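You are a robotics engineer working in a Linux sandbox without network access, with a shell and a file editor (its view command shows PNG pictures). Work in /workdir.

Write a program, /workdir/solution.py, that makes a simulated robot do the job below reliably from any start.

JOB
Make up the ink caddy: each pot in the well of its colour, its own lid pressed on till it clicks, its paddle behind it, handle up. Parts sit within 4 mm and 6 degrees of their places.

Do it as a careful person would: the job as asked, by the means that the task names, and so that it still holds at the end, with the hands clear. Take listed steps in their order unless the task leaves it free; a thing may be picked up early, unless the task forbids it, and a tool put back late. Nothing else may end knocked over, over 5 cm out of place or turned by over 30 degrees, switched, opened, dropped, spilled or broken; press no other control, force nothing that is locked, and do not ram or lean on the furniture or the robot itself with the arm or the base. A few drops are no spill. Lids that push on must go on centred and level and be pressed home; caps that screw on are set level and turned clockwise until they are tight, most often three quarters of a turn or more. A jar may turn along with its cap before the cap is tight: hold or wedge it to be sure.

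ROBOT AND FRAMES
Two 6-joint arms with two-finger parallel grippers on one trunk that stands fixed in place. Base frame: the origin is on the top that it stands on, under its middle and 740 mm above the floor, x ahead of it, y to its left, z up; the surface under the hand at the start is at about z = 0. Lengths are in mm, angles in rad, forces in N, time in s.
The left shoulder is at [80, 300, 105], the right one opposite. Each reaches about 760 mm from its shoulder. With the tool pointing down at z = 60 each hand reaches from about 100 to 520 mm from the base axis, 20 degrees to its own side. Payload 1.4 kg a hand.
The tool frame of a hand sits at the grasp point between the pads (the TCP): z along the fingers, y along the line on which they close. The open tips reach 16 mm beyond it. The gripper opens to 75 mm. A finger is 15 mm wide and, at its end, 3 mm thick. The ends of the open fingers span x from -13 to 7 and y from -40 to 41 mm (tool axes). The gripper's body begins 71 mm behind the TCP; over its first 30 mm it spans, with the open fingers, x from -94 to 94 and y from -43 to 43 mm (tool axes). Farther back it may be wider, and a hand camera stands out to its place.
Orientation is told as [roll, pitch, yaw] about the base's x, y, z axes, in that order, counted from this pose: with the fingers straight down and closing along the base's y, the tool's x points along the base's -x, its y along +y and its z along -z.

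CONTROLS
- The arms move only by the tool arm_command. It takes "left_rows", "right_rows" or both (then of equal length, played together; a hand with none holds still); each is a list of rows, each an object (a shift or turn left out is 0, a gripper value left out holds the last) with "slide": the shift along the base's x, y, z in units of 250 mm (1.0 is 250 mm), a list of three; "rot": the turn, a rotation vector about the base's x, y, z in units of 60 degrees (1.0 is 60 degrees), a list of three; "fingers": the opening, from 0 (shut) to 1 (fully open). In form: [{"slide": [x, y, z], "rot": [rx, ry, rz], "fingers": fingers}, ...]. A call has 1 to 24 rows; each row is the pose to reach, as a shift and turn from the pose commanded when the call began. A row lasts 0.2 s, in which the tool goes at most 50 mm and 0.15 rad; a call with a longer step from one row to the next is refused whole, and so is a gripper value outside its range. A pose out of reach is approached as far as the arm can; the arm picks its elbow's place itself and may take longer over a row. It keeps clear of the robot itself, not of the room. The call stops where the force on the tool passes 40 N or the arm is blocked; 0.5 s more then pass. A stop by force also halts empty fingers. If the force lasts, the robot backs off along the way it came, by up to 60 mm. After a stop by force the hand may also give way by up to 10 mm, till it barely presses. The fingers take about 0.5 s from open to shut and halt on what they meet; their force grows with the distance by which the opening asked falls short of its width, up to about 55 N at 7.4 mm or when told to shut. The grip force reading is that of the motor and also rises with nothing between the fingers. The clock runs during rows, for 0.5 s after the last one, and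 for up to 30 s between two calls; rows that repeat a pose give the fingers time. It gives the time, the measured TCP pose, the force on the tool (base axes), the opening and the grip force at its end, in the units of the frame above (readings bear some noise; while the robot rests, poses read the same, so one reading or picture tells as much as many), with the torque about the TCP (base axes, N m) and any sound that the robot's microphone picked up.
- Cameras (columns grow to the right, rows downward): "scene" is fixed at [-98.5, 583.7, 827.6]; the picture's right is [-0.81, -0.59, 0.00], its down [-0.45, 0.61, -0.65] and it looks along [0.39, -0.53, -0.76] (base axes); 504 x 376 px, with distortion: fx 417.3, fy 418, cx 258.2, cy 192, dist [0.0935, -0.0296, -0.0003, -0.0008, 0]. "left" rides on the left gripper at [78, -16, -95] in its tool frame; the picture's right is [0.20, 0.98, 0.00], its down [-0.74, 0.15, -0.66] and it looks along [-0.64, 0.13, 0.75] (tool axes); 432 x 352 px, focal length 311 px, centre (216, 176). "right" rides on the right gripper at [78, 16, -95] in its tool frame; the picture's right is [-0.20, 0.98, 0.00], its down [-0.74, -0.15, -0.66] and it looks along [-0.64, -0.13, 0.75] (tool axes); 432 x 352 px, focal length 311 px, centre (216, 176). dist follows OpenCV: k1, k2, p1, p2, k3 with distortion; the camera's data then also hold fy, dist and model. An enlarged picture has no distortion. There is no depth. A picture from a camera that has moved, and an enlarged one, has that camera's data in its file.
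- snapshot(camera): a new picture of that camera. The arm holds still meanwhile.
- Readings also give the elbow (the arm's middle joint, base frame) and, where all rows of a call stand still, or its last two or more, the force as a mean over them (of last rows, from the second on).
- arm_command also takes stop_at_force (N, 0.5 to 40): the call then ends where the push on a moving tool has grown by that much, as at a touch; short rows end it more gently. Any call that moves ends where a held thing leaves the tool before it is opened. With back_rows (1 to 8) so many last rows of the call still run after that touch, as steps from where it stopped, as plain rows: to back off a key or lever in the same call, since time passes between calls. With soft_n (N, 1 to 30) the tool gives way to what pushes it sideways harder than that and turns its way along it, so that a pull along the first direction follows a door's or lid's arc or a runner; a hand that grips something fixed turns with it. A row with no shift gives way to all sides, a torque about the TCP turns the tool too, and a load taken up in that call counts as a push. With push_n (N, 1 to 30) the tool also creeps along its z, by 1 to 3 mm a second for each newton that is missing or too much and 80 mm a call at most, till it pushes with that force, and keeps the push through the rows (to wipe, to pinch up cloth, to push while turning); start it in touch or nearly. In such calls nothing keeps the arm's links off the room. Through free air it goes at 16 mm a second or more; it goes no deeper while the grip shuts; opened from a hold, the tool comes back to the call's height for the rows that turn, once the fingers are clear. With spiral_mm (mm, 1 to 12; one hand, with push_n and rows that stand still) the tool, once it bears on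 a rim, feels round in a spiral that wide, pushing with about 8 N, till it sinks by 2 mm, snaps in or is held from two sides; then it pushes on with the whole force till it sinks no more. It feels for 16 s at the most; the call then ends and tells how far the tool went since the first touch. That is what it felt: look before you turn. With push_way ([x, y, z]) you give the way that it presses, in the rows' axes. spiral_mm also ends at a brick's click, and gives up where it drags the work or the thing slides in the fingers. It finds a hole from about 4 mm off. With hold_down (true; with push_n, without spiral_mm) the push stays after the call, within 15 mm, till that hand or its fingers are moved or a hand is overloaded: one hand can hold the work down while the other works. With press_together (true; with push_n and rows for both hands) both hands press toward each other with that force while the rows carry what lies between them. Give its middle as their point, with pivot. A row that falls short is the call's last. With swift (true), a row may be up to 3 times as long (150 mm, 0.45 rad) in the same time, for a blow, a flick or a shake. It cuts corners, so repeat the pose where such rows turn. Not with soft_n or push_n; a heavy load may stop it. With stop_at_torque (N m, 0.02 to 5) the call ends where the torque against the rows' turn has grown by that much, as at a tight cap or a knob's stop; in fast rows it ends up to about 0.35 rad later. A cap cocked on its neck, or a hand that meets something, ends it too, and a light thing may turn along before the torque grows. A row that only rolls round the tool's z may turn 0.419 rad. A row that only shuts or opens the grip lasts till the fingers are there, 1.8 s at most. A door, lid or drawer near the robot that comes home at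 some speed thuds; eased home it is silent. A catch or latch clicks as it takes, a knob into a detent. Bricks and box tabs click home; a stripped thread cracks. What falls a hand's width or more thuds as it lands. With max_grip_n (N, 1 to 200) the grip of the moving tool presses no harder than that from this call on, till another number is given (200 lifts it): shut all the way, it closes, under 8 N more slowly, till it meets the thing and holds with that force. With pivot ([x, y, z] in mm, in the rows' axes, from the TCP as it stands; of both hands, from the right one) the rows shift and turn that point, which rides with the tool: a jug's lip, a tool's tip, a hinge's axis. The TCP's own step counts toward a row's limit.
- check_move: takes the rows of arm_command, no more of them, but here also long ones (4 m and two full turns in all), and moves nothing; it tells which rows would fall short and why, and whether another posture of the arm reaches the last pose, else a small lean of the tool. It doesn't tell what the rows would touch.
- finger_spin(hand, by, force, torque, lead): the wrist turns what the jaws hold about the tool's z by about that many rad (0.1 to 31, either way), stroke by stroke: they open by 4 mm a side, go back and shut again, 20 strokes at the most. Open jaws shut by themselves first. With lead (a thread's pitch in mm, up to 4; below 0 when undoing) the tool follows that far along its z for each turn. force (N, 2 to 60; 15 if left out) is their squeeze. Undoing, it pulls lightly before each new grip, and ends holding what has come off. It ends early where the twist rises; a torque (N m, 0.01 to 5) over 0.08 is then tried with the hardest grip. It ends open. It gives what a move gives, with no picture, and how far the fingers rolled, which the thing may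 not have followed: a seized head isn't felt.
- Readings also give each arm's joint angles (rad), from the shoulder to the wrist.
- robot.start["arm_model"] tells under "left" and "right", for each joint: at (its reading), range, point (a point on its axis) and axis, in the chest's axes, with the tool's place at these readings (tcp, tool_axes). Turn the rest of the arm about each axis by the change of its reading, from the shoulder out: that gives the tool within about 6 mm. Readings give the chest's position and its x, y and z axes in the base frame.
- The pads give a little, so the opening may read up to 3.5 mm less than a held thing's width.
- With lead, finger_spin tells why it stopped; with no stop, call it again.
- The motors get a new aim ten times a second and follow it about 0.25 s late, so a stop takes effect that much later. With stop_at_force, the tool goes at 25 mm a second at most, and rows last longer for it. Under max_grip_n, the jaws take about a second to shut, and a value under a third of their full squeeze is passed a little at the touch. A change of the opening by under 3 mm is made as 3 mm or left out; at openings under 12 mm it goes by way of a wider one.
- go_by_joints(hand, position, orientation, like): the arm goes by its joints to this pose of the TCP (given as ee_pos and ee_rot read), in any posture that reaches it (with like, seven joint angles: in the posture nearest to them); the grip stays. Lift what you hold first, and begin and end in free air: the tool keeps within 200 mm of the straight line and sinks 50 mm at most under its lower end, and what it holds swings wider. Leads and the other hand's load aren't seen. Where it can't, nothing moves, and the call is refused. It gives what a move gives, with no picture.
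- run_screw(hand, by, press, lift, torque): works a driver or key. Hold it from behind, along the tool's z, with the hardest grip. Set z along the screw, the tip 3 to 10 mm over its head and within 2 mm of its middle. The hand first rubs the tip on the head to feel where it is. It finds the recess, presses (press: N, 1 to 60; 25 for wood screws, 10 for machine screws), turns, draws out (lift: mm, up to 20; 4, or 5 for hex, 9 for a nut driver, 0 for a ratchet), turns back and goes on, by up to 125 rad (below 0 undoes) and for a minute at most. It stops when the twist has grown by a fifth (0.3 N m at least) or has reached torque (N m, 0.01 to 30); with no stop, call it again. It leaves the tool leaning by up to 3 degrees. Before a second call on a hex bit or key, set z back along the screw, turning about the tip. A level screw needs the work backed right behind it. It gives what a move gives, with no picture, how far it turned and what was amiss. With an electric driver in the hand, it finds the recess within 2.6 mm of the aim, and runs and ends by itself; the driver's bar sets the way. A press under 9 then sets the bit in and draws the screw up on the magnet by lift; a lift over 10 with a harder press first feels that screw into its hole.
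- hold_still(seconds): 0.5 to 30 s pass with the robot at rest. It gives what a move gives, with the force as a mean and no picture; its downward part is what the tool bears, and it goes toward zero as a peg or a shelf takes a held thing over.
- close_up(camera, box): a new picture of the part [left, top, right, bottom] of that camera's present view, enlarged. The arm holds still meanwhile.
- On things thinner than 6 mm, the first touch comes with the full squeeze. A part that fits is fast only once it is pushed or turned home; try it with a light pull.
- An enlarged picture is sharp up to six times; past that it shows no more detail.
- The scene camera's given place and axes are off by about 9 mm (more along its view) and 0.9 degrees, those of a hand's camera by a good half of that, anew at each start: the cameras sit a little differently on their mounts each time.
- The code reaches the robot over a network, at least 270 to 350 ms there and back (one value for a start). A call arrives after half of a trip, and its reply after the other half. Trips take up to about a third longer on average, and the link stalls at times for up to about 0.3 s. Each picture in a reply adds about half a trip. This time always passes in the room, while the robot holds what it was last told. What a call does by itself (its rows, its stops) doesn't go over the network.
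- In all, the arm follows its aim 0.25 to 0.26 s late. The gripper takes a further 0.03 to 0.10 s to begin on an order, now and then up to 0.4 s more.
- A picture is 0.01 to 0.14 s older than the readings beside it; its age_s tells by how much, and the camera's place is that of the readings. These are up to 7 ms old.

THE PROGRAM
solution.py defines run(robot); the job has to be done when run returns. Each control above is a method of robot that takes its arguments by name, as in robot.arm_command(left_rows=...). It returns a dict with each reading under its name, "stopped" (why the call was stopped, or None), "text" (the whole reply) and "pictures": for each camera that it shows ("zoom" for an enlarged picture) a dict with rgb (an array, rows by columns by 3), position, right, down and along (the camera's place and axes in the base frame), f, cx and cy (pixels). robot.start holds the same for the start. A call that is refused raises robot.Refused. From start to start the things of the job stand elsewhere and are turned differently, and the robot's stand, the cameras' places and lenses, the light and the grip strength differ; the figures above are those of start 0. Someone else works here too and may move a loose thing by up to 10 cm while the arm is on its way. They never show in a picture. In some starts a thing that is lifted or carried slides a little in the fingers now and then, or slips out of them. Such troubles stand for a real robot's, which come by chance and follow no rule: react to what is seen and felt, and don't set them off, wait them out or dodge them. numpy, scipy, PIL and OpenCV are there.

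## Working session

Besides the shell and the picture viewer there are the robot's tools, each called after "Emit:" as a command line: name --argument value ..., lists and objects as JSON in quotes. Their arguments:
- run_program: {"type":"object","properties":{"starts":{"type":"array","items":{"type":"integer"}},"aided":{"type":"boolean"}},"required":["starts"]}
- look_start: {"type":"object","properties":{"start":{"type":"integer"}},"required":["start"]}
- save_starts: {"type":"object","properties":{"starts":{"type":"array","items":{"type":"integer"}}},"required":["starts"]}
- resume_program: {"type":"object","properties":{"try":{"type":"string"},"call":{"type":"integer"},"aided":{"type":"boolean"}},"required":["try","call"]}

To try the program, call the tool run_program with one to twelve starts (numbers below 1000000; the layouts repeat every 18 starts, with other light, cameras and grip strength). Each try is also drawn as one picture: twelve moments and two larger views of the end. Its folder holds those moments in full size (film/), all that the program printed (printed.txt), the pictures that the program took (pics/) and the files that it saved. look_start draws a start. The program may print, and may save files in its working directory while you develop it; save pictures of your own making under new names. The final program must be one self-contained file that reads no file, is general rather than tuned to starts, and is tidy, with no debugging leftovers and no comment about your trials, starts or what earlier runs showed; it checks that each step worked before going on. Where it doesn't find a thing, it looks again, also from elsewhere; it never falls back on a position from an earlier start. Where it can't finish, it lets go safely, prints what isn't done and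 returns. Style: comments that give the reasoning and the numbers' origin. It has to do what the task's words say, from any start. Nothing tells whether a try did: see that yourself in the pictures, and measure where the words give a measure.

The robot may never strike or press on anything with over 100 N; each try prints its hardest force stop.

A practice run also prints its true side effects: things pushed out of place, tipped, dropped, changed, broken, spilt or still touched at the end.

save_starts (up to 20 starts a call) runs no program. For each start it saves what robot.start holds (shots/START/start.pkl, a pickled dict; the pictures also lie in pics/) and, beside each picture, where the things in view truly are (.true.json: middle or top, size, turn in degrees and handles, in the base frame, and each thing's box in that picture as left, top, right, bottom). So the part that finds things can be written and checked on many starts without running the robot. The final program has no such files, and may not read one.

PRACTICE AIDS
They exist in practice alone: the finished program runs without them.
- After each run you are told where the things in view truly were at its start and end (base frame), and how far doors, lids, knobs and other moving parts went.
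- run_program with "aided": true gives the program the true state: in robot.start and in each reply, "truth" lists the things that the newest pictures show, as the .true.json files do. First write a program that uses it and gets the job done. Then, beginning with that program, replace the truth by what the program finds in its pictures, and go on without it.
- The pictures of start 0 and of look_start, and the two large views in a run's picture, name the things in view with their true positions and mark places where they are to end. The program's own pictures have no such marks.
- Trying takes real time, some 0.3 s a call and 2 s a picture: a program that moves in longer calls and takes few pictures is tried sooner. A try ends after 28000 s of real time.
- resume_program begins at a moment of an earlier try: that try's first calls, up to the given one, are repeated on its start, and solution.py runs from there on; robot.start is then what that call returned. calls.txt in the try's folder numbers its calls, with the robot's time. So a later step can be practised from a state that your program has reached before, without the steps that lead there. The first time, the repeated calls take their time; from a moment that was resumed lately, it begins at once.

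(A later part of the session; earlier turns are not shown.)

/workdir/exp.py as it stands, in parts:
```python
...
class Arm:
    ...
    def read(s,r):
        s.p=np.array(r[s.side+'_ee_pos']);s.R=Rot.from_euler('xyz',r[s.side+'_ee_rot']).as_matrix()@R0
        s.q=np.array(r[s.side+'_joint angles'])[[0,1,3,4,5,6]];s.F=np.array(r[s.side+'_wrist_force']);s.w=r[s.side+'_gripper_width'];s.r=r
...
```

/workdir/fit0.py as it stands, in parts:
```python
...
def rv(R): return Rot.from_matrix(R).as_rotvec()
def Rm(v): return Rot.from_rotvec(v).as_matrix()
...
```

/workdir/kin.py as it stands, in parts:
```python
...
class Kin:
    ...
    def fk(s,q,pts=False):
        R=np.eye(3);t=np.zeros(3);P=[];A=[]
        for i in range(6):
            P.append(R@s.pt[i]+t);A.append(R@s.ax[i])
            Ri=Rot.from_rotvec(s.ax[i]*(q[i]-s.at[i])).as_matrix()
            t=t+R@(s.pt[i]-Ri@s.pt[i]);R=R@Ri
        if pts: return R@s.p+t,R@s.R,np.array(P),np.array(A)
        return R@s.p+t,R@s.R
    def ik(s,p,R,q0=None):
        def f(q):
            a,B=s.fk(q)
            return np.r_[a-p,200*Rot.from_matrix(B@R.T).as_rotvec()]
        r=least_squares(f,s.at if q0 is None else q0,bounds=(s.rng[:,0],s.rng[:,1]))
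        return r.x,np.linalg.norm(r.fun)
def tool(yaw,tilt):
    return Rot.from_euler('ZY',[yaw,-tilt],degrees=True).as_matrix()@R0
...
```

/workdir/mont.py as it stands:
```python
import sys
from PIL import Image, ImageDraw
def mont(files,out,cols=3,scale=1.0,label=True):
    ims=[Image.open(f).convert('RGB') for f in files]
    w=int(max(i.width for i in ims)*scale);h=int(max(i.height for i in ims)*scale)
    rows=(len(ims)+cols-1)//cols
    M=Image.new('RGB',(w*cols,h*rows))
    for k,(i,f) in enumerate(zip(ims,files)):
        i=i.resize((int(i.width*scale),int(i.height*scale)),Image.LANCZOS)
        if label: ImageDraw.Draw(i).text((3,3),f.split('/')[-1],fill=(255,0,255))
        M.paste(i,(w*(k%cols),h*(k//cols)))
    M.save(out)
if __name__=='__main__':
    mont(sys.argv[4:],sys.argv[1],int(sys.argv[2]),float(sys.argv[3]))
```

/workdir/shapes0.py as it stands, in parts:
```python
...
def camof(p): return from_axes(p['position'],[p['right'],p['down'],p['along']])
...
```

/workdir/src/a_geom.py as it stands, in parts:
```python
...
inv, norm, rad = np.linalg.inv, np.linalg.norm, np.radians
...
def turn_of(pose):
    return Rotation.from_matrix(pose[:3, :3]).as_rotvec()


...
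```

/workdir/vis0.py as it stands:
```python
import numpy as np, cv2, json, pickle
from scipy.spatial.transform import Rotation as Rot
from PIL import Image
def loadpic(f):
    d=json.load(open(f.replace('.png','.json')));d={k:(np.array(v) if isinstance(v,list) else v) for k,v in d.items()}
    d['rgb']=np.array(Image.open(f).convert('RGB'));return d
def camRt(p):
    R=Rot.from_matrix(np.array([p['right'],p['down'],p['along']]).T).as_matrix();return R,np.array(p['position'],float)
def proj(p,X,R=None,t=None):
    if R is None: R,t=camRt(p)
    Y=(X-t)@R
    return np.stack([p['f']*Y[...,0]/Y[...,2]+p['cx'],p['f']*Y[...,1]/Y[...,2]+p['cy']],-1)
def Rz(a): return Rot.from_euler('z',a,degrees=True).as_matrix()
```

View /workdir/pics/m.png

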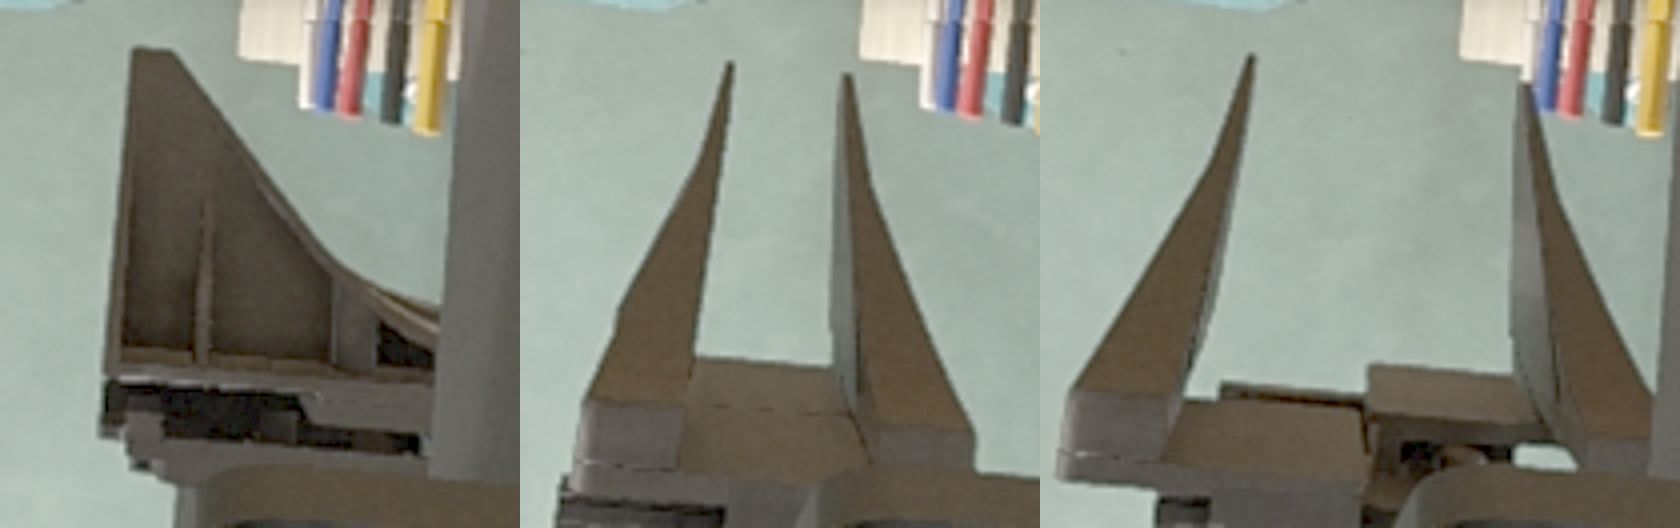

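```bash
cd /workdir; cat > t1.py <<'EOF'
from shapes0 import *
for s in (0,4):
    L=pickle.load(open(f'runs/005_start{s}/log.pkl','rb'))
    for side in ('left','right'):
        M=[]
        for l in L['log']:
            if l['kind']=='pic' and l['side']==side:
                T=np.eye(4);T[:3,:3]=l['R'];T[:3,3]=l['p'];m=inv(T)@camof(l['pic']);M.append(np.r_[m[:3,3],np.degrees(turn_of(m))])
        print(np.mean(M,0),np.std(M,0))
print(L['log'][2]['pic']['right'],L['log'][2]['pic']['position'],L['start']['arm_model']['left'])
print([l['text'] for l in L['log'] if l['kind']=='move'][3])
EOF
python3 t1.py; python3 mont.py pics/m.png 6 0.6 $(for s in 0 1 2 4 5 6 7 8 9; do ls shots/$s/pics/*left.png shots/$s/pics/*right.png; done)
```

```text
[ 77.87 -15.84 -94.79 -34.45 -27.93  74.62] [0.25 0.24 0.17 0.06 0.08 0.06]
[ 78.39  16.92 -94.69 -29.58 -36.23  96.75] [0.58 0.35 0.22 0.07 0.07 0.07]
[ 77.65 -16.14 -94.75 -34.31 -28.02  74.64] [0.28 0.18 0.16 0.08 0.09 0.05]
[ 77.48  16.43 -94.58 -29.44 -36.24  96.81] [0.29 0.43 0.19 0.08 0.11 0.08]
[-0.2   0.98 -0.04] [239.1 282.4 250.4] {'at': [0.00942, 0.44401, 0.0, 1.29503, 1.42977, 1.56137, 0.00925], 'range': [[-2.58309, 3.01942], [-1.53589, 2.05949], [0.0, 0.0], [0.03491, 3.05433], [-1.53589, 1.53589], [0.03491, 3.10669], [-2.05949, 2.05949]], 'point': [[60.0, 300.0, -40.9], [80.0, 299.8, 0.0], [80.0, 299.8, 0.0], [193.4, 298.7, 238.4], [445.0, 296.4, 256.6], [482.4, 296.0, 181.6], [442.0, 296.1, 147.3]], 'axis': [[0.0, 0.0, -1.0], [0.0094, 1.0, 0.0], [0.0, 0.0, 0.0], [0.0094, 1.0, 0.0], [0.0094, 1.0, 0.0], [0.9996, -0.0094, -0.0271], [0.0271, 0.0092, 0.9996]], 'slides': [False, False, False, False, False, False, False], 'tcp': [394.5, 294.9, 17.6], 'tool_axes': [[-0.9996, 0.0001, 0.0271], [-0.0002, 1.0, -0.0092], [-0.0271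, -0.0092, -0.9996]]}
t: 7.7
left_ee_pos: [201.9, 332.2, 228.1]
left_ee_rot: [0.007, -0.428, 0.002]
left_wrist_force: [1.1, -2.8, -0.1]
left_torque: [0.08, 0.0, 0.07]
left_gripper_width: 75.0
left_gripper_force: 0.1
left_joint angles: [-0.267, -0.574, 0.0, 1.803, 1.496, 1.47, -0.243]
left_elbow: [-58.9, 267.0, 327.0]
right_ee_pos: [399.1, -295.8, 127.7]
right_ee_rot: [0.0, 0.0, 0.002]
right_wrist_force: [0.6, 0.4, -0.1]
right_torque: [0.0, 0.0, -0.01]
right_gripper_width: 75.0
right_gripper_force: 0.1
right_joint angles: [0.01, 0.438, 0.0, 1.279, 1.424, 1.571, 0.009]
right_elbow: [192.1, -298.9, 344.1]
left joints allow a turn about the tool's z of: [1.396, -1.047]
chest position: [0.1, 0.1, 104.9]
chest axes: [[1.0, 0.0, 0.0], [0.0, 1.0, 0.0], [0.0, 0.0, 1.0]]
```

View /workdir/pics/m.png

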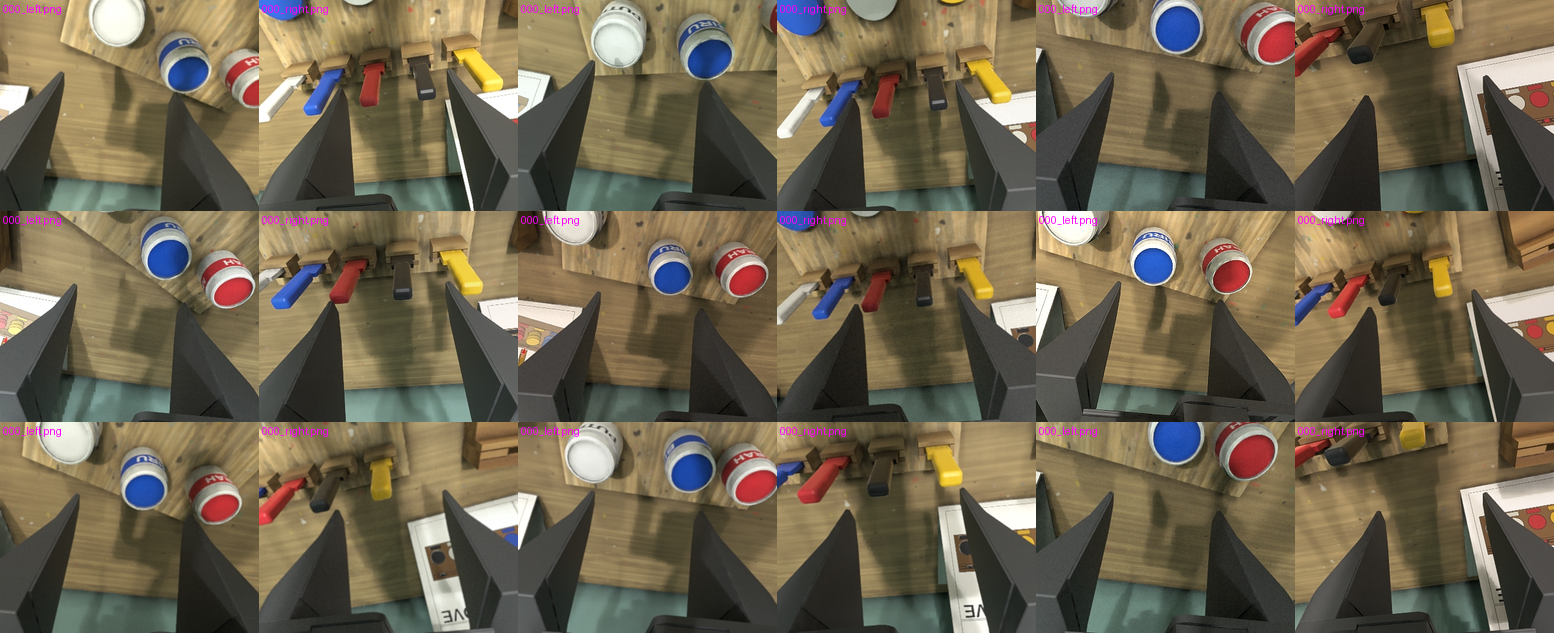

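```bash
cd /workdir; cat fit2.py; sed -n 1,200p fit1.py | head -70
```

```text
from fit0 import *
from kin import Kin
V,g=pickle.load(open('V2.pkl','rb'))
np.set_printoptions(suppress=True,linewidth=200)
for s in (0,3,4):
  st=pickle.load(open(f'runs/005_start{s}/log.pkl','rb'))['start']
  for side in ('left','right'):
    k=Kin(st,side);W=[v for v in V if v['s']==s and v['e']['side']==side and v['n']>.7]
    def f(x,mode):
        out=[]
        for v in W:
            e=v['e'];Rc,tc=camRt(v['p']);p,R,P,A=k.fk(e['q'],True)
            dq=x[:6]*.01*mode[0]
            w=(A*dq[:,None]).sum(0);d=(np.cross(A,tc-P)*dq[:,None]).sum(0)
            Rp=Rm(w)@Rc@Rm(x[6:9]*.01);tp=tc+d+Rc@x[9:12]
            Rt=Rz(x[15])@v['Rc'];Ro=Rt@v['R'];to=Rt@v['t']+v['tc']+x[12:15]
            # error judged at a point 130 mm ahead of the camera
            out.append(np.r_[np.degrees(rv(Ro@Rp.T))*2,to+Ro[:,2]*130-tp-Rp[:,2]*130])
        return np.array(out)
    for mode in ((0,),(1,)):
        pr=np.r_[[.1]*6,[.3 if mode[0] else .01]*3,[.05]*3,[.5 if mode[0] else .01]*4]
        r=least_squares(lambda x:np.r_[f(x,mode).ravel(),x*pr],np.zeros(16))
        E=f(r.x,mode);print(s,side,len(W),mode,'rms deg',(E[:,:3].std(0)/2).round(2),'mm',E[:,3:].std(0).round(2),'dq',(r.x[:6]*.573).round(1),'cam',(r.x[6:9]*.573).round(1),r.x[9:12].round(1),r.x[12:].round(1))
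from fit0 import *
from scipy.sparse import lil_matrix
V=pickle.load(open('V.pkl','rb'))
g=dict(G0)
def sub(M,ks):
    k=np.isin(M[3],ks);return [m[k] for m in M]
deck=['well','label','front','end']
for v in V:
    p=v['p'];R,t=camRt(p);R=v['Rc'].T@R;t=v['Rc'].T@(t-v['tc'])
    v['R'],v['t'],z,n,ok,res=track(p,R,t,sub(model(g),deck),fmask(v['e']['side']));v['n']=(abs(res)<.7).sum();v['img']=prep(p)
V0=V;V=[v for v in V if v['n']>170];print(len(V))
def ba(names,ks,rng):
    global g
    M=sub(model(g),ks);MM=[M,sub(model(g,True),ks)]
    Z=[measure(v['p'],v['img'],v['R'],v['t'],*MM[v['s']==4][:3],rng,fmask(v['e']['side'])) for v in V]
    def f(x):
        h=dict(g);h.update({k:g[k]+x[i] for i,k in enumerate(names)});XX=[sub(model(h,r),ks)[0] for r in (0,1)];x=x[len(names):].reshape(-1,6)
        return np.concatenate([((proj(v['p'],XX[v['s']==4][ok],v['R']@Rm(y[:3]/200),v['t']+y[3:])-z[ok])*n[ok]).sum(1) for v,y,(z,n,ok,b) in zip(V,x,Z)])
    N=[z[2].sum() for z in Z];S=lil_matrix((sum(N),len(names)+6*len(V)));S[:,:len(names)]=1;a=0
    for i,k in enumerate(N): S[a:a+k,len(names)+6*i:len(names)+6*i+6]=1;a+=k
    r=least_squares(f,np.zeros(S.shape[1]),jac_sparsity=S,loss='soft_l1',f_scale=.3,max_nfev=25,x_scale='jac')
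    for i,k in enumerate(names): g[k]+=r.x[i]
    for v,y in zip(V,r.x[len(names):].reshape(-1,6)): v['R']=v['R']@Rm(y[:3]/200);v['t']=v['t']+y[3:]
    K=np.concatenate([M[3][z[2]] for z in Z])
    print({k:round(float(x),2) for k,x in g.items()},{str(k):round(float(np.median(abs(r.fun[K==k]))),2) for k in ks})

al=deck+['slot0','slot1','slot2','slot3','rail0','rail1']
for r in (3,2,2): ba(['wy','rw','ly0','ly1','lw','lz','sy0','sy1','sw','sz','ry0','ry1','rz'],al,r)
for v in V0:
    p=v['p'];R,t=camRt(p);R=v['Rc'].T@R;t=v['Rc'].T@(t-v['tc'])
    v['R'],v['t'],z,n,ok,res=track(p,R,t,model(g,v['s']==4),fmask(v['e']['side']));v['n']=(abs(res)<.7).sum()/ok.sum();del v['img']
print([round(float(v['n']),2) for v in V0])
pickle.dump((V0,g),open('V2.pkl','wb'))
```

```bash
cd /workdir; cat > fit3.py <<'EOF'
from fit0 import *
from kin import Kin
V,g=pickle.load(open('V2.pkl','rb'))
np.set_printoptions(suppress=True,linewidth=200)
print(V[0]['p']['right'],V[0]['p']['position'])
tot={}
for s in (0,3,4):
  st=pickle.load(open(f'runs/005_start{s}/log.pkl','rb'))['start']
  for side in ('left','right'):
    k=Kin(st,side);W=[v for v in V if v['s']==s and v['e']['side']==side and v['n']>.7]
    Mt=np.mean([v['e']['R'].T@(camRt(v['p'])[1]-v['e']['p']) for v in W],0);MR=W[0]['e']['R'].T@camRt(W[0]['p'])[0]
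    def f(x,mode):
        out=[]
        for v in W:
            e=v['e'];Rc,tc=camRt(v['p']);p,R,P,A=k.fk(e['q'],True)
            if mode=='ee': Rc,tc=e['R']@MR,e['p']+e['R']@Mt
            dq=x[:6]*.01
            if mode=='play': dq=dq+x[16:22]*.01*np.sign(e['cq']-e['q'])
            if mode=='sag': dq=dq+x[16:22]*.01*np.cross(A,(p-R[:,2]*90)-P)[:,2]/200
            if mode=='scale': dq=dq+x[16:22]*.01*(e['q']-k.at)
            w=(A*dq[:,None]).sum(0);d=(np.cross(A,tc-P)*dq[:,None]).sum(0)
            Rp=Rm(w)@Rc@Rm(x[6:9]*.01);tp=tc+d+Rc@x[9:12]
            Rt=Rz(x[15])@v['Rc'];Ro=Rt@v['R'];to=Rt@v['t']+v['tc']+x[12:15]
            out.append(np.r_[np.degrees(rv(Ro@Rp.T))*2,to+Ro[:,2]*130-tp-Rp[:,2]*130])
        return np.array(out)
    for mode in ('pic','ee','play','sag','scale'):
        pr=np.r_[[.1]*6,[.3]*3,[.05]*3,[.5]*4,[.2]*6]
        r=least_squares(lambda x:np.r_[f(x,mode).ravel(),x*pr],np.zeros(22))
        E=f(r.x,mode);tot.setdefault(mode,[]).append(E)
        if mode in('play','sag'): print(s,side,mode,(r.x[16:]*.573).round(2))
for m in tot: E=np.vstack(tot[m]);print(m,(E[:,:3].std(0)/2).round(2),E[:,3:].std(0).round(2))
EOF
python3 fit3.py
```

```text
[ 0.5234  0.8512 -0.037 ] [212.7 136.4 249.7]
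0 left play [-0.15 -0.11 -0.09 -0.09 -0.1   0.05]
0 left sag [ 0.    0.04 -1.27 -1.02 -0.21  0.03]
0 right play [-0.14 -0.15 -0.08 -0.1  -0.09 -0.02]
0 right sag [ 0.    0.29 -1.91 -1.3   0.11 -0.01]
3 left play [-0.11 -0.04  0.04 -0.12 -0.04  0.03]
3 left sag [-0.   -0.02 -1.63 -1.06  0.37  0.01]
3 right play [-0.11 -0.07 -0.03 -0.06 -0.03 -0.01]
3 right sag [ 0.   -0.13 -0.87 -0.89  0.47  0.01]
4 left play [-0.06  0.02  0.09 -0.08 -0.08 -0.03]
4 left sag [ 0.   -0.62 -0.45 -1.04  0.78  0.02]
4 right play [-0.18 -0.13 -0.07 -0.1  -0.08  0.02]
4 right sag [ 0.    0.11 -1.33 -1.57  0.18  0.04]
pic [0.25 0.16 0.12] [0.66 0.93 0.71]
ee [0.25 0.17 0.12] [0.7  0.83 0.78]
play [0.2  0.17 0.1 ] [0.58 0.49 0.59]
sag [0.19 0.17 0.12] [0.57 0.8  0.46]
scale [0.24 0.18 0.13] [0.65 0.7  0.57]
```

```bash
cd /workdir; python3 - <<'EOF'
from kin import *
np.set_printoptions(suppress=True,precision=3,linewidth=150)
st=pickle.load(open('shots/0/start.pkl','rb'));k=Kin(st,'left')
A=np.array([.016,-.045,.045,-.03,.03,.025])
for r,z,t in ((170,30,10),(170,110,30),(300,30,10),(300,80,10),(400,80,10),(470,80,15),(520,80,25),(400,135,20),(470,135,25)):
    q,e=k.ik(np.array([60+r,300,z]),tool(0,t));q2,_=k.ik(np.array([60+r,300,z+20]),tool(0,t),q)
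    print(r,z,t,round(e,1),q,(q2-q)[1:4],k.fk(q+A)[0]-k.fk(q)[0])
EOF
sed -n 1,60p fit0.py
```

```text
170 30 10 0.0 [-0.    -0.339  2.472  0.834  1.571 -0.   ] [-0.025 -0.067  0.092] [-3.738  1.231 -4.096]
170 110 30 0.0 [-0.    -0.754  2.396  0.976  1.571 -0.   ] [ 0.018 -0.086  0.068] [-1.578  1.196 -5.72 ]
300 30 10 0.0 [-0.     0.176  2.003  0.788  1.571 -0.   ] [-0.025 -0.055  0.079] [-4.382 -0.839  1.918]
300 80 10 0.0 [-0.     0.125  1.856  0.986  1.571 -0.   ] [-0.01  -0.069  0.079] [-4.459 -0.838  1.321]
400 80 10 0.0 [-0.     0.513  1.341  1.113  1.571 -0.   ] [-0.    -0.079  0.079] [-3.135 -2.459  5.698]
470 80 15 0.0 [-0.     0.746  0.968  1.166  1.571 -0.   ] [ 0.017 -0.11   0.093] [-1.605 -3.604  8.607]
520 80 25 0.0 [-0.     0.788  0.923  0.994  1.571 -0.   ] [ 0.019 -0.114  0.095] [-1.508 -4.405 10.234]
400 135 20 0.0 [-0.     0.339  1.386  1.068  1.571 -0.   ] [ 0.011 -0.095  0.084] [-4.074 -2.444  5.073]
470 135 25 0.0 [-0.     0.557  1.086  1.062  1.571 -0.   ] [ 0.023 -0.117  0.094] [-3.163 -3.579  8.05 ]
from vis0 import *
from scipy.optimize import least_squares
from scipy.ndimage import gaussian_filter1d
def rv(R): return Rot.from_matrix(R).as_rotvec()
def Rm(v): return Rot.from_rotvec(v).as_matrix()
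G0=dict(zd=34,wy=-15,rw=23.33,ly0=-59,ly1=-45,lw=20,lz=.3,sy0=45,sy1=51.5,sw=11,sz=48.5,ry0=39,ry1=63,rz=50,pitch=64)
COL=dict(blue=(.1,.25,.75),yellow=(.85,.68,.1),red=(.75,.15,.16),white=(.85,.85,.82),black=(.13,.13,.13))
WOOD=np.array([.55,.37,.2])
def seg(a,b,step=2.,m=1.):
    a=np.array(a,float);b=np.array(b,float);L=np.linalg.norm(b-a);t=(b-a)/L
    n=step;s=np.linspace(m,L-m,n)
    return a+s[:,None]*t,np.tile(t,(n,1))
def model(g,rev=False):
    X=[];T=[];C=[];K=[]
    def add(xt,c,k):
        X.append(xt[0]);T.append(xt[1]);C.append(np.tile(c,(len(xt[0]),1)));K.extend([k]*len(xt[0]))
    dark=-np.ones(3)/3**.5
    for i,(n,c) in enumerate(COL.items()):
        x=g['pitch']*(i-2);a=np.arange(40)*np.pi/20
        add((np.c_[x+g['rw']*np.cos(a),g['wy']+g['rw']*np.sin(a),a*0+g['zd']],np.c_[-np.sin(a),np.cos(a),a*0]),dark,'well')
        d=np.log(np.array(c)+.05)-np.log(WOOD+.05);d/=np.linalg.norm(d)
        z=g['zd']+g['lz']
        P=[(x-g['lw'],g['ly0'],z),(x+g['lw'],g['ly0'],z),(x+g['lw'],g['ly1'],z),(x-g['lw'],g['ly1'],z)]
        for k in range(4): add(seg(P[k],P[(k+1)%4],[12,5][k%2],1.5),d,'label')
        z=g['sz']
        P=[(x-g['sw'],g['sy0'],z),(x+g['sw'],g['sy0'],z),(x+g['sw'],g['sy1'],z),(x-g['sw'],g['sy1'],z)]
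        a,b=((98-g['sy1'],z),(98-g['sy0'],g['rz'])) if rev else ((g['sy0'],g['rz']),(g['sy1'],z))
        P=[(x-g['sw'],*a),(x+g['sw'],*a),(x+g['sw'],*b),(x-g['sw'],*b)]
        for k in range(4): add(seg(P[k],P[(k+1)%4],[8,3][k%2],1.5),dark,'slot%d'%k)
    z=g['zd'];o=np.zeros(3)
    add(seg((-165,-63,z),(165,-63,z),40),o,'front')
    add(seg((-165,-63,z),(-165,39,z),15),o,'end');add(seg((165,-63,z),(165,39,z),15),o,'end')
    add(seg((-165,g['ry0'],g['rz']),(165,g['ry0'],g['rz']),40),o,'rail0');add(seg((-165,g['ry1'],g['rz']),(165,g['ry1'],g['rz']),40),o,'rail1')
    return np.vstack(X),np.vstack(T),np.vstack(C),np.array(K)
FING={'left':[[(104,112),(112,125),(75,290),(60,352),(0,352),(0,215)],[(292,145),(310,160),(432,300),(432,352),(260,352),(275,170)]],
      'right':[[(137,140),(152,170),(165,315),(230,315),(230,352),(0,352),(0,310)],[(316,108),(432,195),(432,352),(355,352),(308,130)]]}
def fmask(side):
    m=np.zeros((352,432),np.uint8)
    for p in FING[side]: cv2.fillPoly(m,[np.array(p)],1)
    return cv2.dilate(m,np.ones((15,15),np.uint8))>0
def prep(p): 
    return cv2.GaussianBlur(p['rgb'].astype('f')/255,(0,0),.5)
def measure(p,img,R,t,X,T,C,rng,mask=None):
    u=proj(p,X,R,t);d=proj(p,X+T*.1,R,t)-u;d/=np.linalg.norm(d,axis=1)[:,None]
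    n=np.c_[d[:,1],-d[:,0]]  # towards the inside for ccw loops seen from above
    s=np.arange(-rng-2,rng+2.01,.5)
    pr=0
    for o in (-1,0,1):
        m=(u[:,None]+s[None,:,None]*n[:,None]+o*d[:,None]-.5).astype('f')
        pr=pr+cv2.remap(img,m[...,0],m[...,1],cv2.INTER_LINEAR,borderMode=cv2.BORDER_REPLICATE)/3
    g=gaussian_filter1d(pr,1.2,axis=1,order=1)*2/(gaussian_filter1d(pr,6,axis=1)+.05)
    e=np.where(np.abs(C).sum(1)[:,None]>0,np.einsum('nsk,nk->ns',g,C),np.linalg.norm(g,axis=2)*.8)
    k=np.argmax((e*(1-.5*(s/(rng+2))**2))[:,4:-4],1)+4;i=np.arange(len(k))
    a,b,c=e[i,k-1],e[i,k],e[i,k+1]
    off=s[k]+.5*np.clip(.5*(a-c)/np.minimum(a-2*b+c,-1e-9),-1,1)
    H,W=img.shape[:2]
    ok=(u[:,0]>3)&(u[:,0]<W-3)&(u[:,1]>3)&(u[:,1]<H-3)&(b>.03)&(((X-t)@R)[:,2]>10)
    if mask is not None: ok&=~mask[np.clip(u[:,1].astype(int),0,H-1),np.clip(u[:,0].astype(int),0,W-1)]
    return u+off[:,None]*n,n,ok,b
def coarse(p,img,R,t,X,T,C,mask,rng=40):
```

```bash
cd /workdir; cat > src/a_geom.py <<'EOF'
import copy
import itertools

import cv2
import numpy as np
from scipy.ndimage import gaussian_filter1d, maximum_filter
from scipy.optimize import least_squares
from scipy.spatial.transform import Rotation

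inv, norm, rad = np.linalg.inv, np.linalg.norm, np.radians
UP = np.array([0.0, 0.0, 1.0])


class Trouble(Exception):
    """A step has not worked."""


# ---------------------------------------------------------------- poses (4 x 4 matrices, mm)

def frame(place=(0, 0, 0), turn=(0, 0, 0)):
    """The pose at a place, turned by a rotation vector."""
    pose = np.eye(4)
    pose[:3, :3] = cv2.Rodrigues(np.array(turn, float))[0]
    pose[:3, 3] = place
    return pose


def from_axes(place, axes):
    """The pose at a place whose x, y and z axes are the given (rounded) rows."""
    return frame(place, Rotation.from_matrix(np.array(axes, float).T).as_rotvec())


def upright(place, yaw=0.0):
    return frame(place, (0, 0, yaw))


def tool_pose(place, heading, lean):
    """The tool pointing down, then leaning its tips toward a heading; its camera trails."""
    return upright(place, heading) @ frame(turn=(0, np.pi - lean, 0))


def shifted(pose, shift):
    return frame(shift) @ pose


def apply(pose, points):
    return np.asarray(points, float) @ pose[:3, :3].T + pose[:3, 3]


def turn_of(pose):
    return Rotation.from_matrix(pose[:3, :3]).as_rotvec()


def yaw_of(pose):
    """The turn about the vertical, told by the y axis, which stays level in tool and things."""
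    return np.arctan2(-pose[0, 1], pose[1, 1])


def tilt_of(pose):
    return np.arccos(np.clip(pose[2, 2], -1, 1))


def bearing(vector):
    return np.arctan2(vector[1], vector[0])


def level(angle):
    """The level unit vectors at these bearings."""
    return np.stack([np.cos(angle), np.sin(angle), np.zeros_like(angle)], axis=-1)


def wrap(angle, period=2 * np.pi):
    return (angle + period / 2) % period - period / 2


def ramp(value, low, high):
    return np.clip((value - low) / (high - low), 0, 1)


def between(start, goal, step):
    """Poses on the straight way after start up to goal, `step` mm or step / 300 rad apart."""
    shift, turn = goal[:3, 3] - start[:3, 3], turn_of(goal @ inv(start))
    count = int(max(norm(shift), 300 * norm(turn)) / step) + 1
    back = shifted(start, -start[:3, 3])
    return [frame(start[:3, 3] + shift * k / count, turn * k / count) @ back
            for k in range(1, count + 1)]
EOF
cat > src/b_things.py <<'EOF'


# ---------------------------------------------------------------- colours

COLOURS = ("blue", "yellow", "red", "white", "black")   # as the caddy's labels run
# How the paints look to the hand cameras, as red, green and blue from 0 to 1.
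TINT = {"blue": (0.10, 0.22, 0.60), "yellow": (0.78, 0.58, 0.09), "red": (0.62, 0.12, 0.12),
        "white": (0.66, 0.65, 0.61), "black": (0.09, 0.09, 0.09), "wood": (0.45, 0.28, 0.14)}
ANY, DARKER = np.zeros(3), -np.ones(3) / np.sqrt(3)


def contrast(inner, outer):
    """The way in which the colour changes across an edge from one paint into another."""
    inner, outer = np.array(TINT[inner]), np.array(TINT[outer])
    change = (inner - outer) / (inner + outer + 0.1)
    return change / (norm(change) + 1e-9)


def likeness(rgb, colour):
    """How like a colour each pixel is, from 0 to 1.

    Log ratios of the channels hardly change with shade. Wood has 0.5 to 1.1 of red over blue,
    white and black paint under 0.3; the ramps leave room for a camera's colour cast.
    """
    red, green, blue = np.log(rgb + 0.03).transpose(2, 0, 1)
    if colour == "blue":
        return ramp(blue - red, 0.3, 0.6) * ramp(blue - green, 0.15, 0.35)
    if colour == "red":
        return ramp(red - green, 0.6, 0.85) * ramp(green - blue, 0.5, 0.3)
    if colour == "yellow":
        return ramp(green - blue, 0.7, 0.95) * ramp(red - green, 0.6, 0.45)
    brightness = green - np.median(green)
    if colour == "white":
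        return ramp(np.abs(red - blue), 0.48, 0.32) * ramp(brightness, -0.5, -0.2)
    return ramp(np.abs(red - blue), 0.65, 0.45) * ramp(brightness, -0.3, -0.6)


# ---------------------------------------------------------------- edges
# Edges are four arrays with a row for each sample: its point, the direction along the edge, the
# direction into the thing, and the contrast to expect on going in.

def join(parts):
    return [np.vstack(column) for column in zip(*parts)]


def line(start, end, inward, count, change=ANY):
    start, way = np.array(start, float), np.subtract(end, start)
    points = start + np.outer((np.arange(count) + 0.5) / count, way)
    return [points] + [np.tile(v, (count, 1)) for v in (way / norm(way), inward, change)]


def hoop(radius, centre, keep=None, change=ANY, inward=None):
    """A level circle; `keep` picks samples by their outward directions."""
    out = level(np.arange(48) * np.pi / 24)
    out = out[keep(out)] if keep else out
    return [centre + radius * out, np.cross(UP, out), -out if inward is None else 0 * out + inward,
            np.tile(change, (len(out), 1))]


def lathe(profile, eye):
    """The outline of a convex turned body whose profile, (radius, height), runs upward."""
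    def faces_eye(out, low, high):
        return (high[1] - low[1]) * (out @ eye - low[0]) > (high[0] - low[0]) * (eye[2] - low[1])

    parts = []
    for below, corner, above in zip(profile, profile[1:], profile[2:]):
        parts.append(hoop(corner[0], corner[1] * UP,
                          lambda out: faces_eye(out, below, corner) != faces_eye(out, corner, above)))
    for low, high in zip(profile, profile[1:]):
        if low[0] == high[0] < norm(eye[:2]):
            for out in level(bearing(eye) + np.arccos(low[0] / norm(eye[:2])) * np.array([-1, 1])):
                parts.append(line(low[0] * out + low[1] * UP, low[0] * out + high[1] * UP, -out,
                                  int((high[1] - low[1]) / 4)))
    return join(parts)


def block(half, low, high, rounding, eye):
    """The outline of an upright box with rounded edges."""
    middle, core = (low + high) / 2 * UP, np.array([*half, (high - low) / 2]) - rounding
    parts = []
    for axis, along in enumerate(np.eye(3)):
        for signs in itertools.product((-1, 1), repeat=2):
            corner = np.insert(signs, axis, 0) * core
            sight = eye - middle - corner
            if np.count_nonzero(sight * corner > 0) == 1:
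                out = np.cross(along, sight)
                out *= np.sign(out @ corner) / norm(out)
                centre, reach = middle + corner + rounding * out, 0.9 * core[axis] * along
                parts.append(line(centre - reach, centre + reach, -out, int(core[axis] / 1.7) + 1))
    return join(parts)


def ring(radius, height, degrees=range(0, 360, 45)):
    return radius * level(rad(degrees)) + height * UP


# ---------------------------------------------------------------- the things of the job
# All sizes are in mm and were measured on enlarged pictures of the parts.

class Thing:
    """A thing whose frame sits in the middle of its foot. It rides on its carrier, if it has one.

    `solids` are its bulk: upright boxes as (middle y, half x, half y, corner radius, low, high).
    `probes` are groups of points that should show a colour (True) or not; x points at the camera.
    `sunk` is the height up to which it is hidden in a well, pocket or slot.
    """

    turns = False   # whether its turn about its axis can be seen

    def __init__(self, colour):
        self.colour, self.carrier, self.local, self.sunk = colour, None, None, -1.0

    def __str__(self):
        return f"{self.colour} {type(self).__name__.lower()}"

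    @property
    def pose(self):
        return self.carrier.pose @ self.local if self.carrier else self.local

    def put(self, pose, carrier=None):
        self.carrier, self.local = carrier, inv(carrier.pose) @ pose if carrier else pose

    def edges(self, eye):
        edges = self.outline(eye)
        return [column[edges[0][:, 2] > self.sunk] for column in edges]

    def bodies(self, swell=0.0, storeys=2):
        """Points round each solid, in the thing's frame."""
        out = level(np.arange(0.5, 16) * np.pi / 8)
        return [np.vstack([np.sign(out) * (x - corner, y - corner, 0) + (corner + swell) * out
                           + (0, middle, z) for z in np.linspace(low - swell, high + swell, storeys)])
                for middle, x, y, corner, low, high in self.solids]

    def distance(self, points):
        """How far the nearest of these points is from the thing; below 0 inside of it."""
        local, least = apply(inv(self.pose), points), np.inf
        for middle, x, y, corner, low, high in self.solids:
            out = np.abs(local - (0, middle, (low + high) / 2)) - (x, y, (high - low) / 2)
            aside = norm(np.maximum(out[:, :2] + corner, 1e-3 - corner), axis=1) - corner
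            out = np.c_[norm(np.maximum(out[:, :2] + corner, 0), axis=1) - corner, out[:, 2]]
            least = min(least, (norm(np.maximum(out, 0), axis=1) + np.minimum(out.max(1), 0)).min())
        return least


class Pot(Thing):
    solids = ((0, 22.5, 22.5, 22.5, 0, 40), (0, 20.5, 20.5, 20.5, 40, 52))
    width, height = 45.0, 52.0

    def outline(self, eye):
        def near(out):
            return out @ eye > 22.5 + 0.25 * norm(eye[:2])

        body = lathe(((20.7, 0), (22.5, 1.8), (22.5, 39)), eye)
        neck = lathe(((20.5, 41), (20.5, 50.2), (18.7, 52), (0, 52)), eye)
        ink = contrast(self.colour, "white")
        parts = [body, neck, hoop(17.8, 52 * UP, change=ink)]
        if self.colour != "white":
            parts += [hoop(22.5, 20.9 * UP, near, ink, UP), hoop(22.5, 38.7 * UP, near, ink, -UP)]
        return join(parts)

    def probes(self):
        front, flanks = (-45, -15, 15, 45), (-95, 95)
        around = np.vstack([ring(29, 12, flanks), ring(29, 34, flanks), ring(28, 52, (150, 210))])
        return [(ring(12, 51), self.colour, True),
                (np.vstack([ring(22.5, 24, front), ring(22.5, 36, front)]), self.colour, True),
                (np.vstack([ring(22.5, 15, front), ring(20.5, 47, front)]), "white", True),
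                (around, self.colour, False)]


class Lid(Thing):
    solids = ((0, 25, 25, 25, 0, 14),)
    width, height = 50.0, 14.0

    def outline(self, eye):
        return lathe(((0, 0), (25, 0), (25, 12.6), (23.6, 14), (0, 14)), eye)

    def probes(self):
        return [(np.vstack([ring(8, 14), ring(20, 14)]), self.colour, True),
                (ring(31, 14, (90, 120, 150, 180, 210, 240, 270)), self.colour, False),
                (ring(31, 0, (-75, -45, -15, 15, 45, 75)), self.colour, False)]


class Paddle(Thing):
    """Its blade is the lower half, and wide along y."""

    solids = ((0, 2, 10, 0.1, 0, 50), (0, 5, 6.8, 2.8, 50, 100))
    width, height, turns = 13.6, 100.0, True

    def outline(self, eye):
        blade, handle = block((2, 10), 0, 50, 0, eye), block((5, 6.8), 51, 100, 2.8, eye)
        # Where blade and handle meet, only the ends of the blade's shoulder stand out.
        shoulder = (blade[0][:, 2] < 50) | (np.abs(blade[0][:, 1]) > 7.3)
        return join([[column[shoulder] for column in blade],
                     [column[handle[0][:, 2] > 54] for column in handle]])

    def probes(self):
        return [(np.vstack([ring(2, z, (-60, 60)) for z in (38, 46, 58, 66)]), self.colour, True),
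                (np.vstack([ring(2, z, (-60, 60)) for z in (74, 82, 90, 96)]), self.colour, True),
                (np.vstack([ring(16, z, (-90, 90)) for z in (45, 60, 75, 90)]), self.colour, False),
                (ring(8, 108, (140, 180, 220)), self.colour, False)]


class Caddy(Thing):
    """Its x runs along the wells from blue to black, its y from the labels to the slotted rail."""

    solids = ((0, 165, 63, 0.1, 0, 34), (51, 165, 12, 0.1, 34, 50))
    turns = True
    PITCH, DECK, RAIL, WELL_Y, SLOT_Y, LABEL_Y = 64.0, 34.0, 50.0, -15.0, 49.0, -51.85

    def __str__(self):
        return "caddy"

    def station(self, colour):
        return self.PITCH * (COLOURS.index(colour) - 2)

    def outline(self, eye):
        x_way, y_way = np.eye(3)[:2]
        toward = np.sign(eye[1] - self.SLOT_Y)
        parts = [line((-165, -63, 34), (165, -63, 34), y_way, 30)]
        parts += [line((x, -63, 34), (x, 25, 34), -x * x_way / 165, 10) for x in (-165, 165)]
        parts += [line((-165, y, 50), (165, y, 50), y_way, 30) for y in (39, 63)]
        for colour in COLOURS:
            x, paint = self.station(colour), contrast(colour, "wood")
            parts.append(hoop(23.25, (x, self.WELL_Y, self.DECK), change=DARKER))
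            for side in (-1, 1):
                y, end = self.LABEL_Y + 7.15 * side, x + 20.1 * side
                parts += [line((x - 18, y, 34.3), (x + 18, y, 34.3), -side * y_way, 10, paint),
                          line((end, -58, 34.3), (end, -46, 34.3), -side * x_way, 4, paint)]
                # A slot's mouth is chamfered: the dark begins at its top on the near side, and
                # at the chamfer's foot on the far side and at the ends.
                y, z = (3.75, 50) if side == toward else (3.0, 48.1)
                y, end = self.SLOT_Y + side * y, x + 11.1 * side
                parts += [line((x - 10, y, z), (x + 10, y, z), -side * y_way, 8, DARKER),
                          line((end, 48 - toward, 48.1), (end, 50 - toward, 48.1), -side * x_way, 3,
                               DARKER)]
        return join(parts)

    def probes(self):
        spots = np.array([(x, self.LABEL_Y + y, self.DECK) for x in (-13, 0, 13) for y in (-2, 2)])
        return [(spots + (self.station(colour), 0, 0), colour, True) for colour in COLOURS[:3]]
EOF
python3 - <<'EOF'
import re
s=open('/workdir/src/b_things.py').read()
s=s.replace("            aside = norm(np.maximum(out[:, :2] + corner, 1e-3 - corner), axis=1) - corner\n","")
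open('/workdir/src/b_things.py','w').write(s)
EOF
cat > src/c_view.py <<'EOF'


# ---------------------------------------------------------------- pictures

class View:
    """A picture with its camera's pose, and a mask of the pixels that nothing screens."""

    def __init__(self, picture, camera):
        self.rgb = cv2.GaussianBlur(picture["rgb"].astype(np.float32) / 255, (0, 0), 0.6)
        self.focal, self.centre = picture["f"], np.array([picture["cx"], picture["cy"]])
        self.camera, self.eye = camera, camera[:3, 3]
        self.open = np.ones(self.rgb.shape[:2], np.float32)
        self.colours = {}

    def pixels(self, points):
        local = (points - self.eye) @ self.camera[:3, :3]
        return self.focal * local[..., :2] / np.maximum(local[..., 2:], 5) + self.centre

    def screened(self, bodies):
        """This view without the pixels that these convex bodies cover."""
        view = copy.copy(self)
        view.open = self.open.copy()
        for body in bodies:
            if ((body - self.eye) @ self.camera[:3, 2]).max() > 5:
                corners = np.clip(self.pixels(body), -9000, 9000).astype(np.int32)
                cv2.fillConvexPoly(view.open, cv2.convexHull(corners), 0)
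        return view

    @staticmethod
    def sample(image, pixels):
        """The image's values at an array (n, m, 2) of pixels; 0 outside of it."""
        at = (pixels - 0.5).astype(np.float32)
        return cv2.remap(image, at[..., 0], at[..., 1], cv2.INTER_LINEAR)

    def resemblance(self, thing, places, yaws):
        """How well the colours fit the thing if it stands at each place, from 0 to 1."""
        forward, left = level(yaws)[:, None], level(yaws + np.pi / 2)[:, None]
        score = np.ones(len(places))
        for points, colour, present in thing.probes():
            if colour not in self.colours:
                self.colours[colour] = likeness(self.rgb, colour).astype(np.float32)
            points = points[points[:, 2] > thing.sunk]
            pixels = self.pixels(places[:, None] + points[:, :1] * forward + points[:, 1:2] * left
                                 + points[:, 2:] * UP)
            like, seen = self.sample(self.colours[colour], pixels), self.sample(self.open, pixels)
            # A point that is out of sight speaks neither for nor against it.
            score *= (seen * (like if present else 1 - like) + (1 - seen) * 0.5).mean(1)
        return score

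    def candidates(self, thing, height, count):
        """The poses on a level at which the colours fit the thing best, from a 4 mm grid."""
        grid = np.stack(np.meshgrid(np.arange(60.0, 600, 4), np.arange(-660.0, 660, 4), [height]), -1)
        grid = grid[:, :, 0]
        found = []
        for yaw in rad(np.arange(0, 360, 4)) if isinstance(thing, Caddy) else [None]:
            mark = thing.probes()[0][0].mean(0) if yaw is None else thing.probes()[1][0].mean(0)
            inside = self.sample(self.open, self.pixels(grid + apply(upright(0, yaw or 0), mark))) > 0
            places = grid[inside]
            if len(places):
                yaws = bearing((self.eye - places).T) if yaw is None else np.full(len(places), yaw)
                score = np.zeros(inside.shape)
                score[inside] = self.resemblance(thing, places, yaws)
                peaks = ((score > 0.2) & (score == maximum_filter(score, 5)))[inside]
                found += zip(score[inside][peaks], places[peaks], yaws[peaks])
        found.sort(key=lambda candidate: -candidate[0])
        return [upright(place, yaw) for _, place, yaw in found[:count]]

    def measure(self, edges, pose, reach):
        """Seeks each sample of a thing's edges across its projected line, `reach` pixels each way.

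        Gives the pixels found, the lines' normals, and which samples are in sight and found.
        """
        points, along, inward, change = edges
        pixels = self.pixels(apply(pose, points))
        tangent = self.pixels(apply(pose, points + 0.1 * along)) - pixels
        tangent /= norm(tangent, axis=1, keepdims=True) + 1e-9
        normal = tangent[:, ::-1] * (1, -1)
        inside = self.pixels(apply(pose, points + 0.1 * inward)) - pixels
        normal *= np.sign((normal * inside).sum(1, keepdims=True))
        steps = np.arange(-reach - 2, reach + 2.01, 0.5)
        across = pixels[:, None] + steps[:, None] * normal[:, None]
        profile = np.mean([self.sample(self.rgb, across + k * tangent[:, None])
                           for k in (-1.5, -0.5, 0.5, 1.5)], axis=0)
        # The slope is taken relative to the brightness, so that it is the same in shade.
        slope = 2 * gaussian_filter1d(profile, 1.2, axis=1, order=1)
        slope /= profile.mean(1, keepdims=True) + 0.05
        strength = np.where(change.any(1)[:, None], np.einsum("nsk,nk->ns", slope, change),
                            norm(slope, axis=2))
        clear = self.sample(self.open, across) > 0.99
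        clear = clear[:, :-8] & clear[:, 8:]
        nearness = 1 - 0.6 * (steps[4:-4] / (reach + 1)) ** 2
        best = np.argmax(strength[:, 4:-4] * nearness * clear, axis=1) + 4
        before, peak, after = (strength[np.arange(len(best)), best + k] for k in (-1, 0, 1))
        vertex = np.clip((before - after) / np.minimum(before - 2 * peak + after, -1e-9) / 2, -1, 1)
        found = pixels + (steps[best] + vertex / 2)[:, None] * normal
        in_sight = clear[:, clear.shape[1] // 2]
        return found, normal, in_sight, in_sight & (peak > 0.025) & (peak >= np.maximum(before, after))


class Fit:
    """A pose fitted to a thing's edges in one or more views, sought `reach` mm round a guess.

    `spread` tells how far the pose may lie from the guess: mm along and rad about its own axes.
    `share` is the part of the edge samples in sight that were met, `count` their number, and
    `doubt` the covariance that is left of the six freedoms.
    """

    def __init__(self, views, edges_from, guess, spread, reach=4.0):
        shift, prior = np.zeros(6), np.diag(1 / np.square(spread))
        self.pose, self.doubt = guess, inv(prior)
        for stage, narrowing in enumerate((1, 1, 0.6, 0.4, 0.25, 0, 0)):
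            if stage % 3 == 0:
                models = [edges_from(apply(inv(self.pose), view.eye)) for view in views]
            found, soft, in_sight = [], [], 0
            for view, edges in zip(views, models):
                scale = view.focal / max(100, norm(view.eye - apply(self.pose, edges[0].mean(0))))
                span = max(2, round(reach * narrowing * scale))
                pixels, normal, seen, met = view.measure(edges, self.pose, span)
                found.append((view, edges[0][met], pixels[met], normal[met]))
                soft += [max(0.5, span / 4)] * met.sum()
                in_sight += seen.sum()

            def misses(change):
                pose = guess @ frame(change[:3], change[3:])
                return np.concatenate([((view.pixels(apply(pose, points)) - pixels) * normal).sum(1)
                                       for view, points, pixels, normal in found])

            slope = np.array([misses(shift + 1e-4 * e) - misses(shift) for e in np.eye(6)]).T / 1e-4
            for _ in range(3):
                miss = misses(shift)
                # Cauchy weights. Neighbouring samples err alike, so four count as one.
                weight = 0.25 / (np.square(soft) + miss ** 2)
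                self.doubt = inv(slope.T @ (slope * weight[:, None]) + prior)
                shift = shift - self.doubt @ (slope.T @ (weight * miss) + prior @ shift)
            self.pose = guess @ frame(shift[:3], shift[3:])
        self.count = int((np.abs(misses(shift)) < 1.0).sum())
        self.share = self.count / max(1, in_sight)
        self.strain = np.abs(shift / spread).max()
EOF
```

```text
(no output)
```

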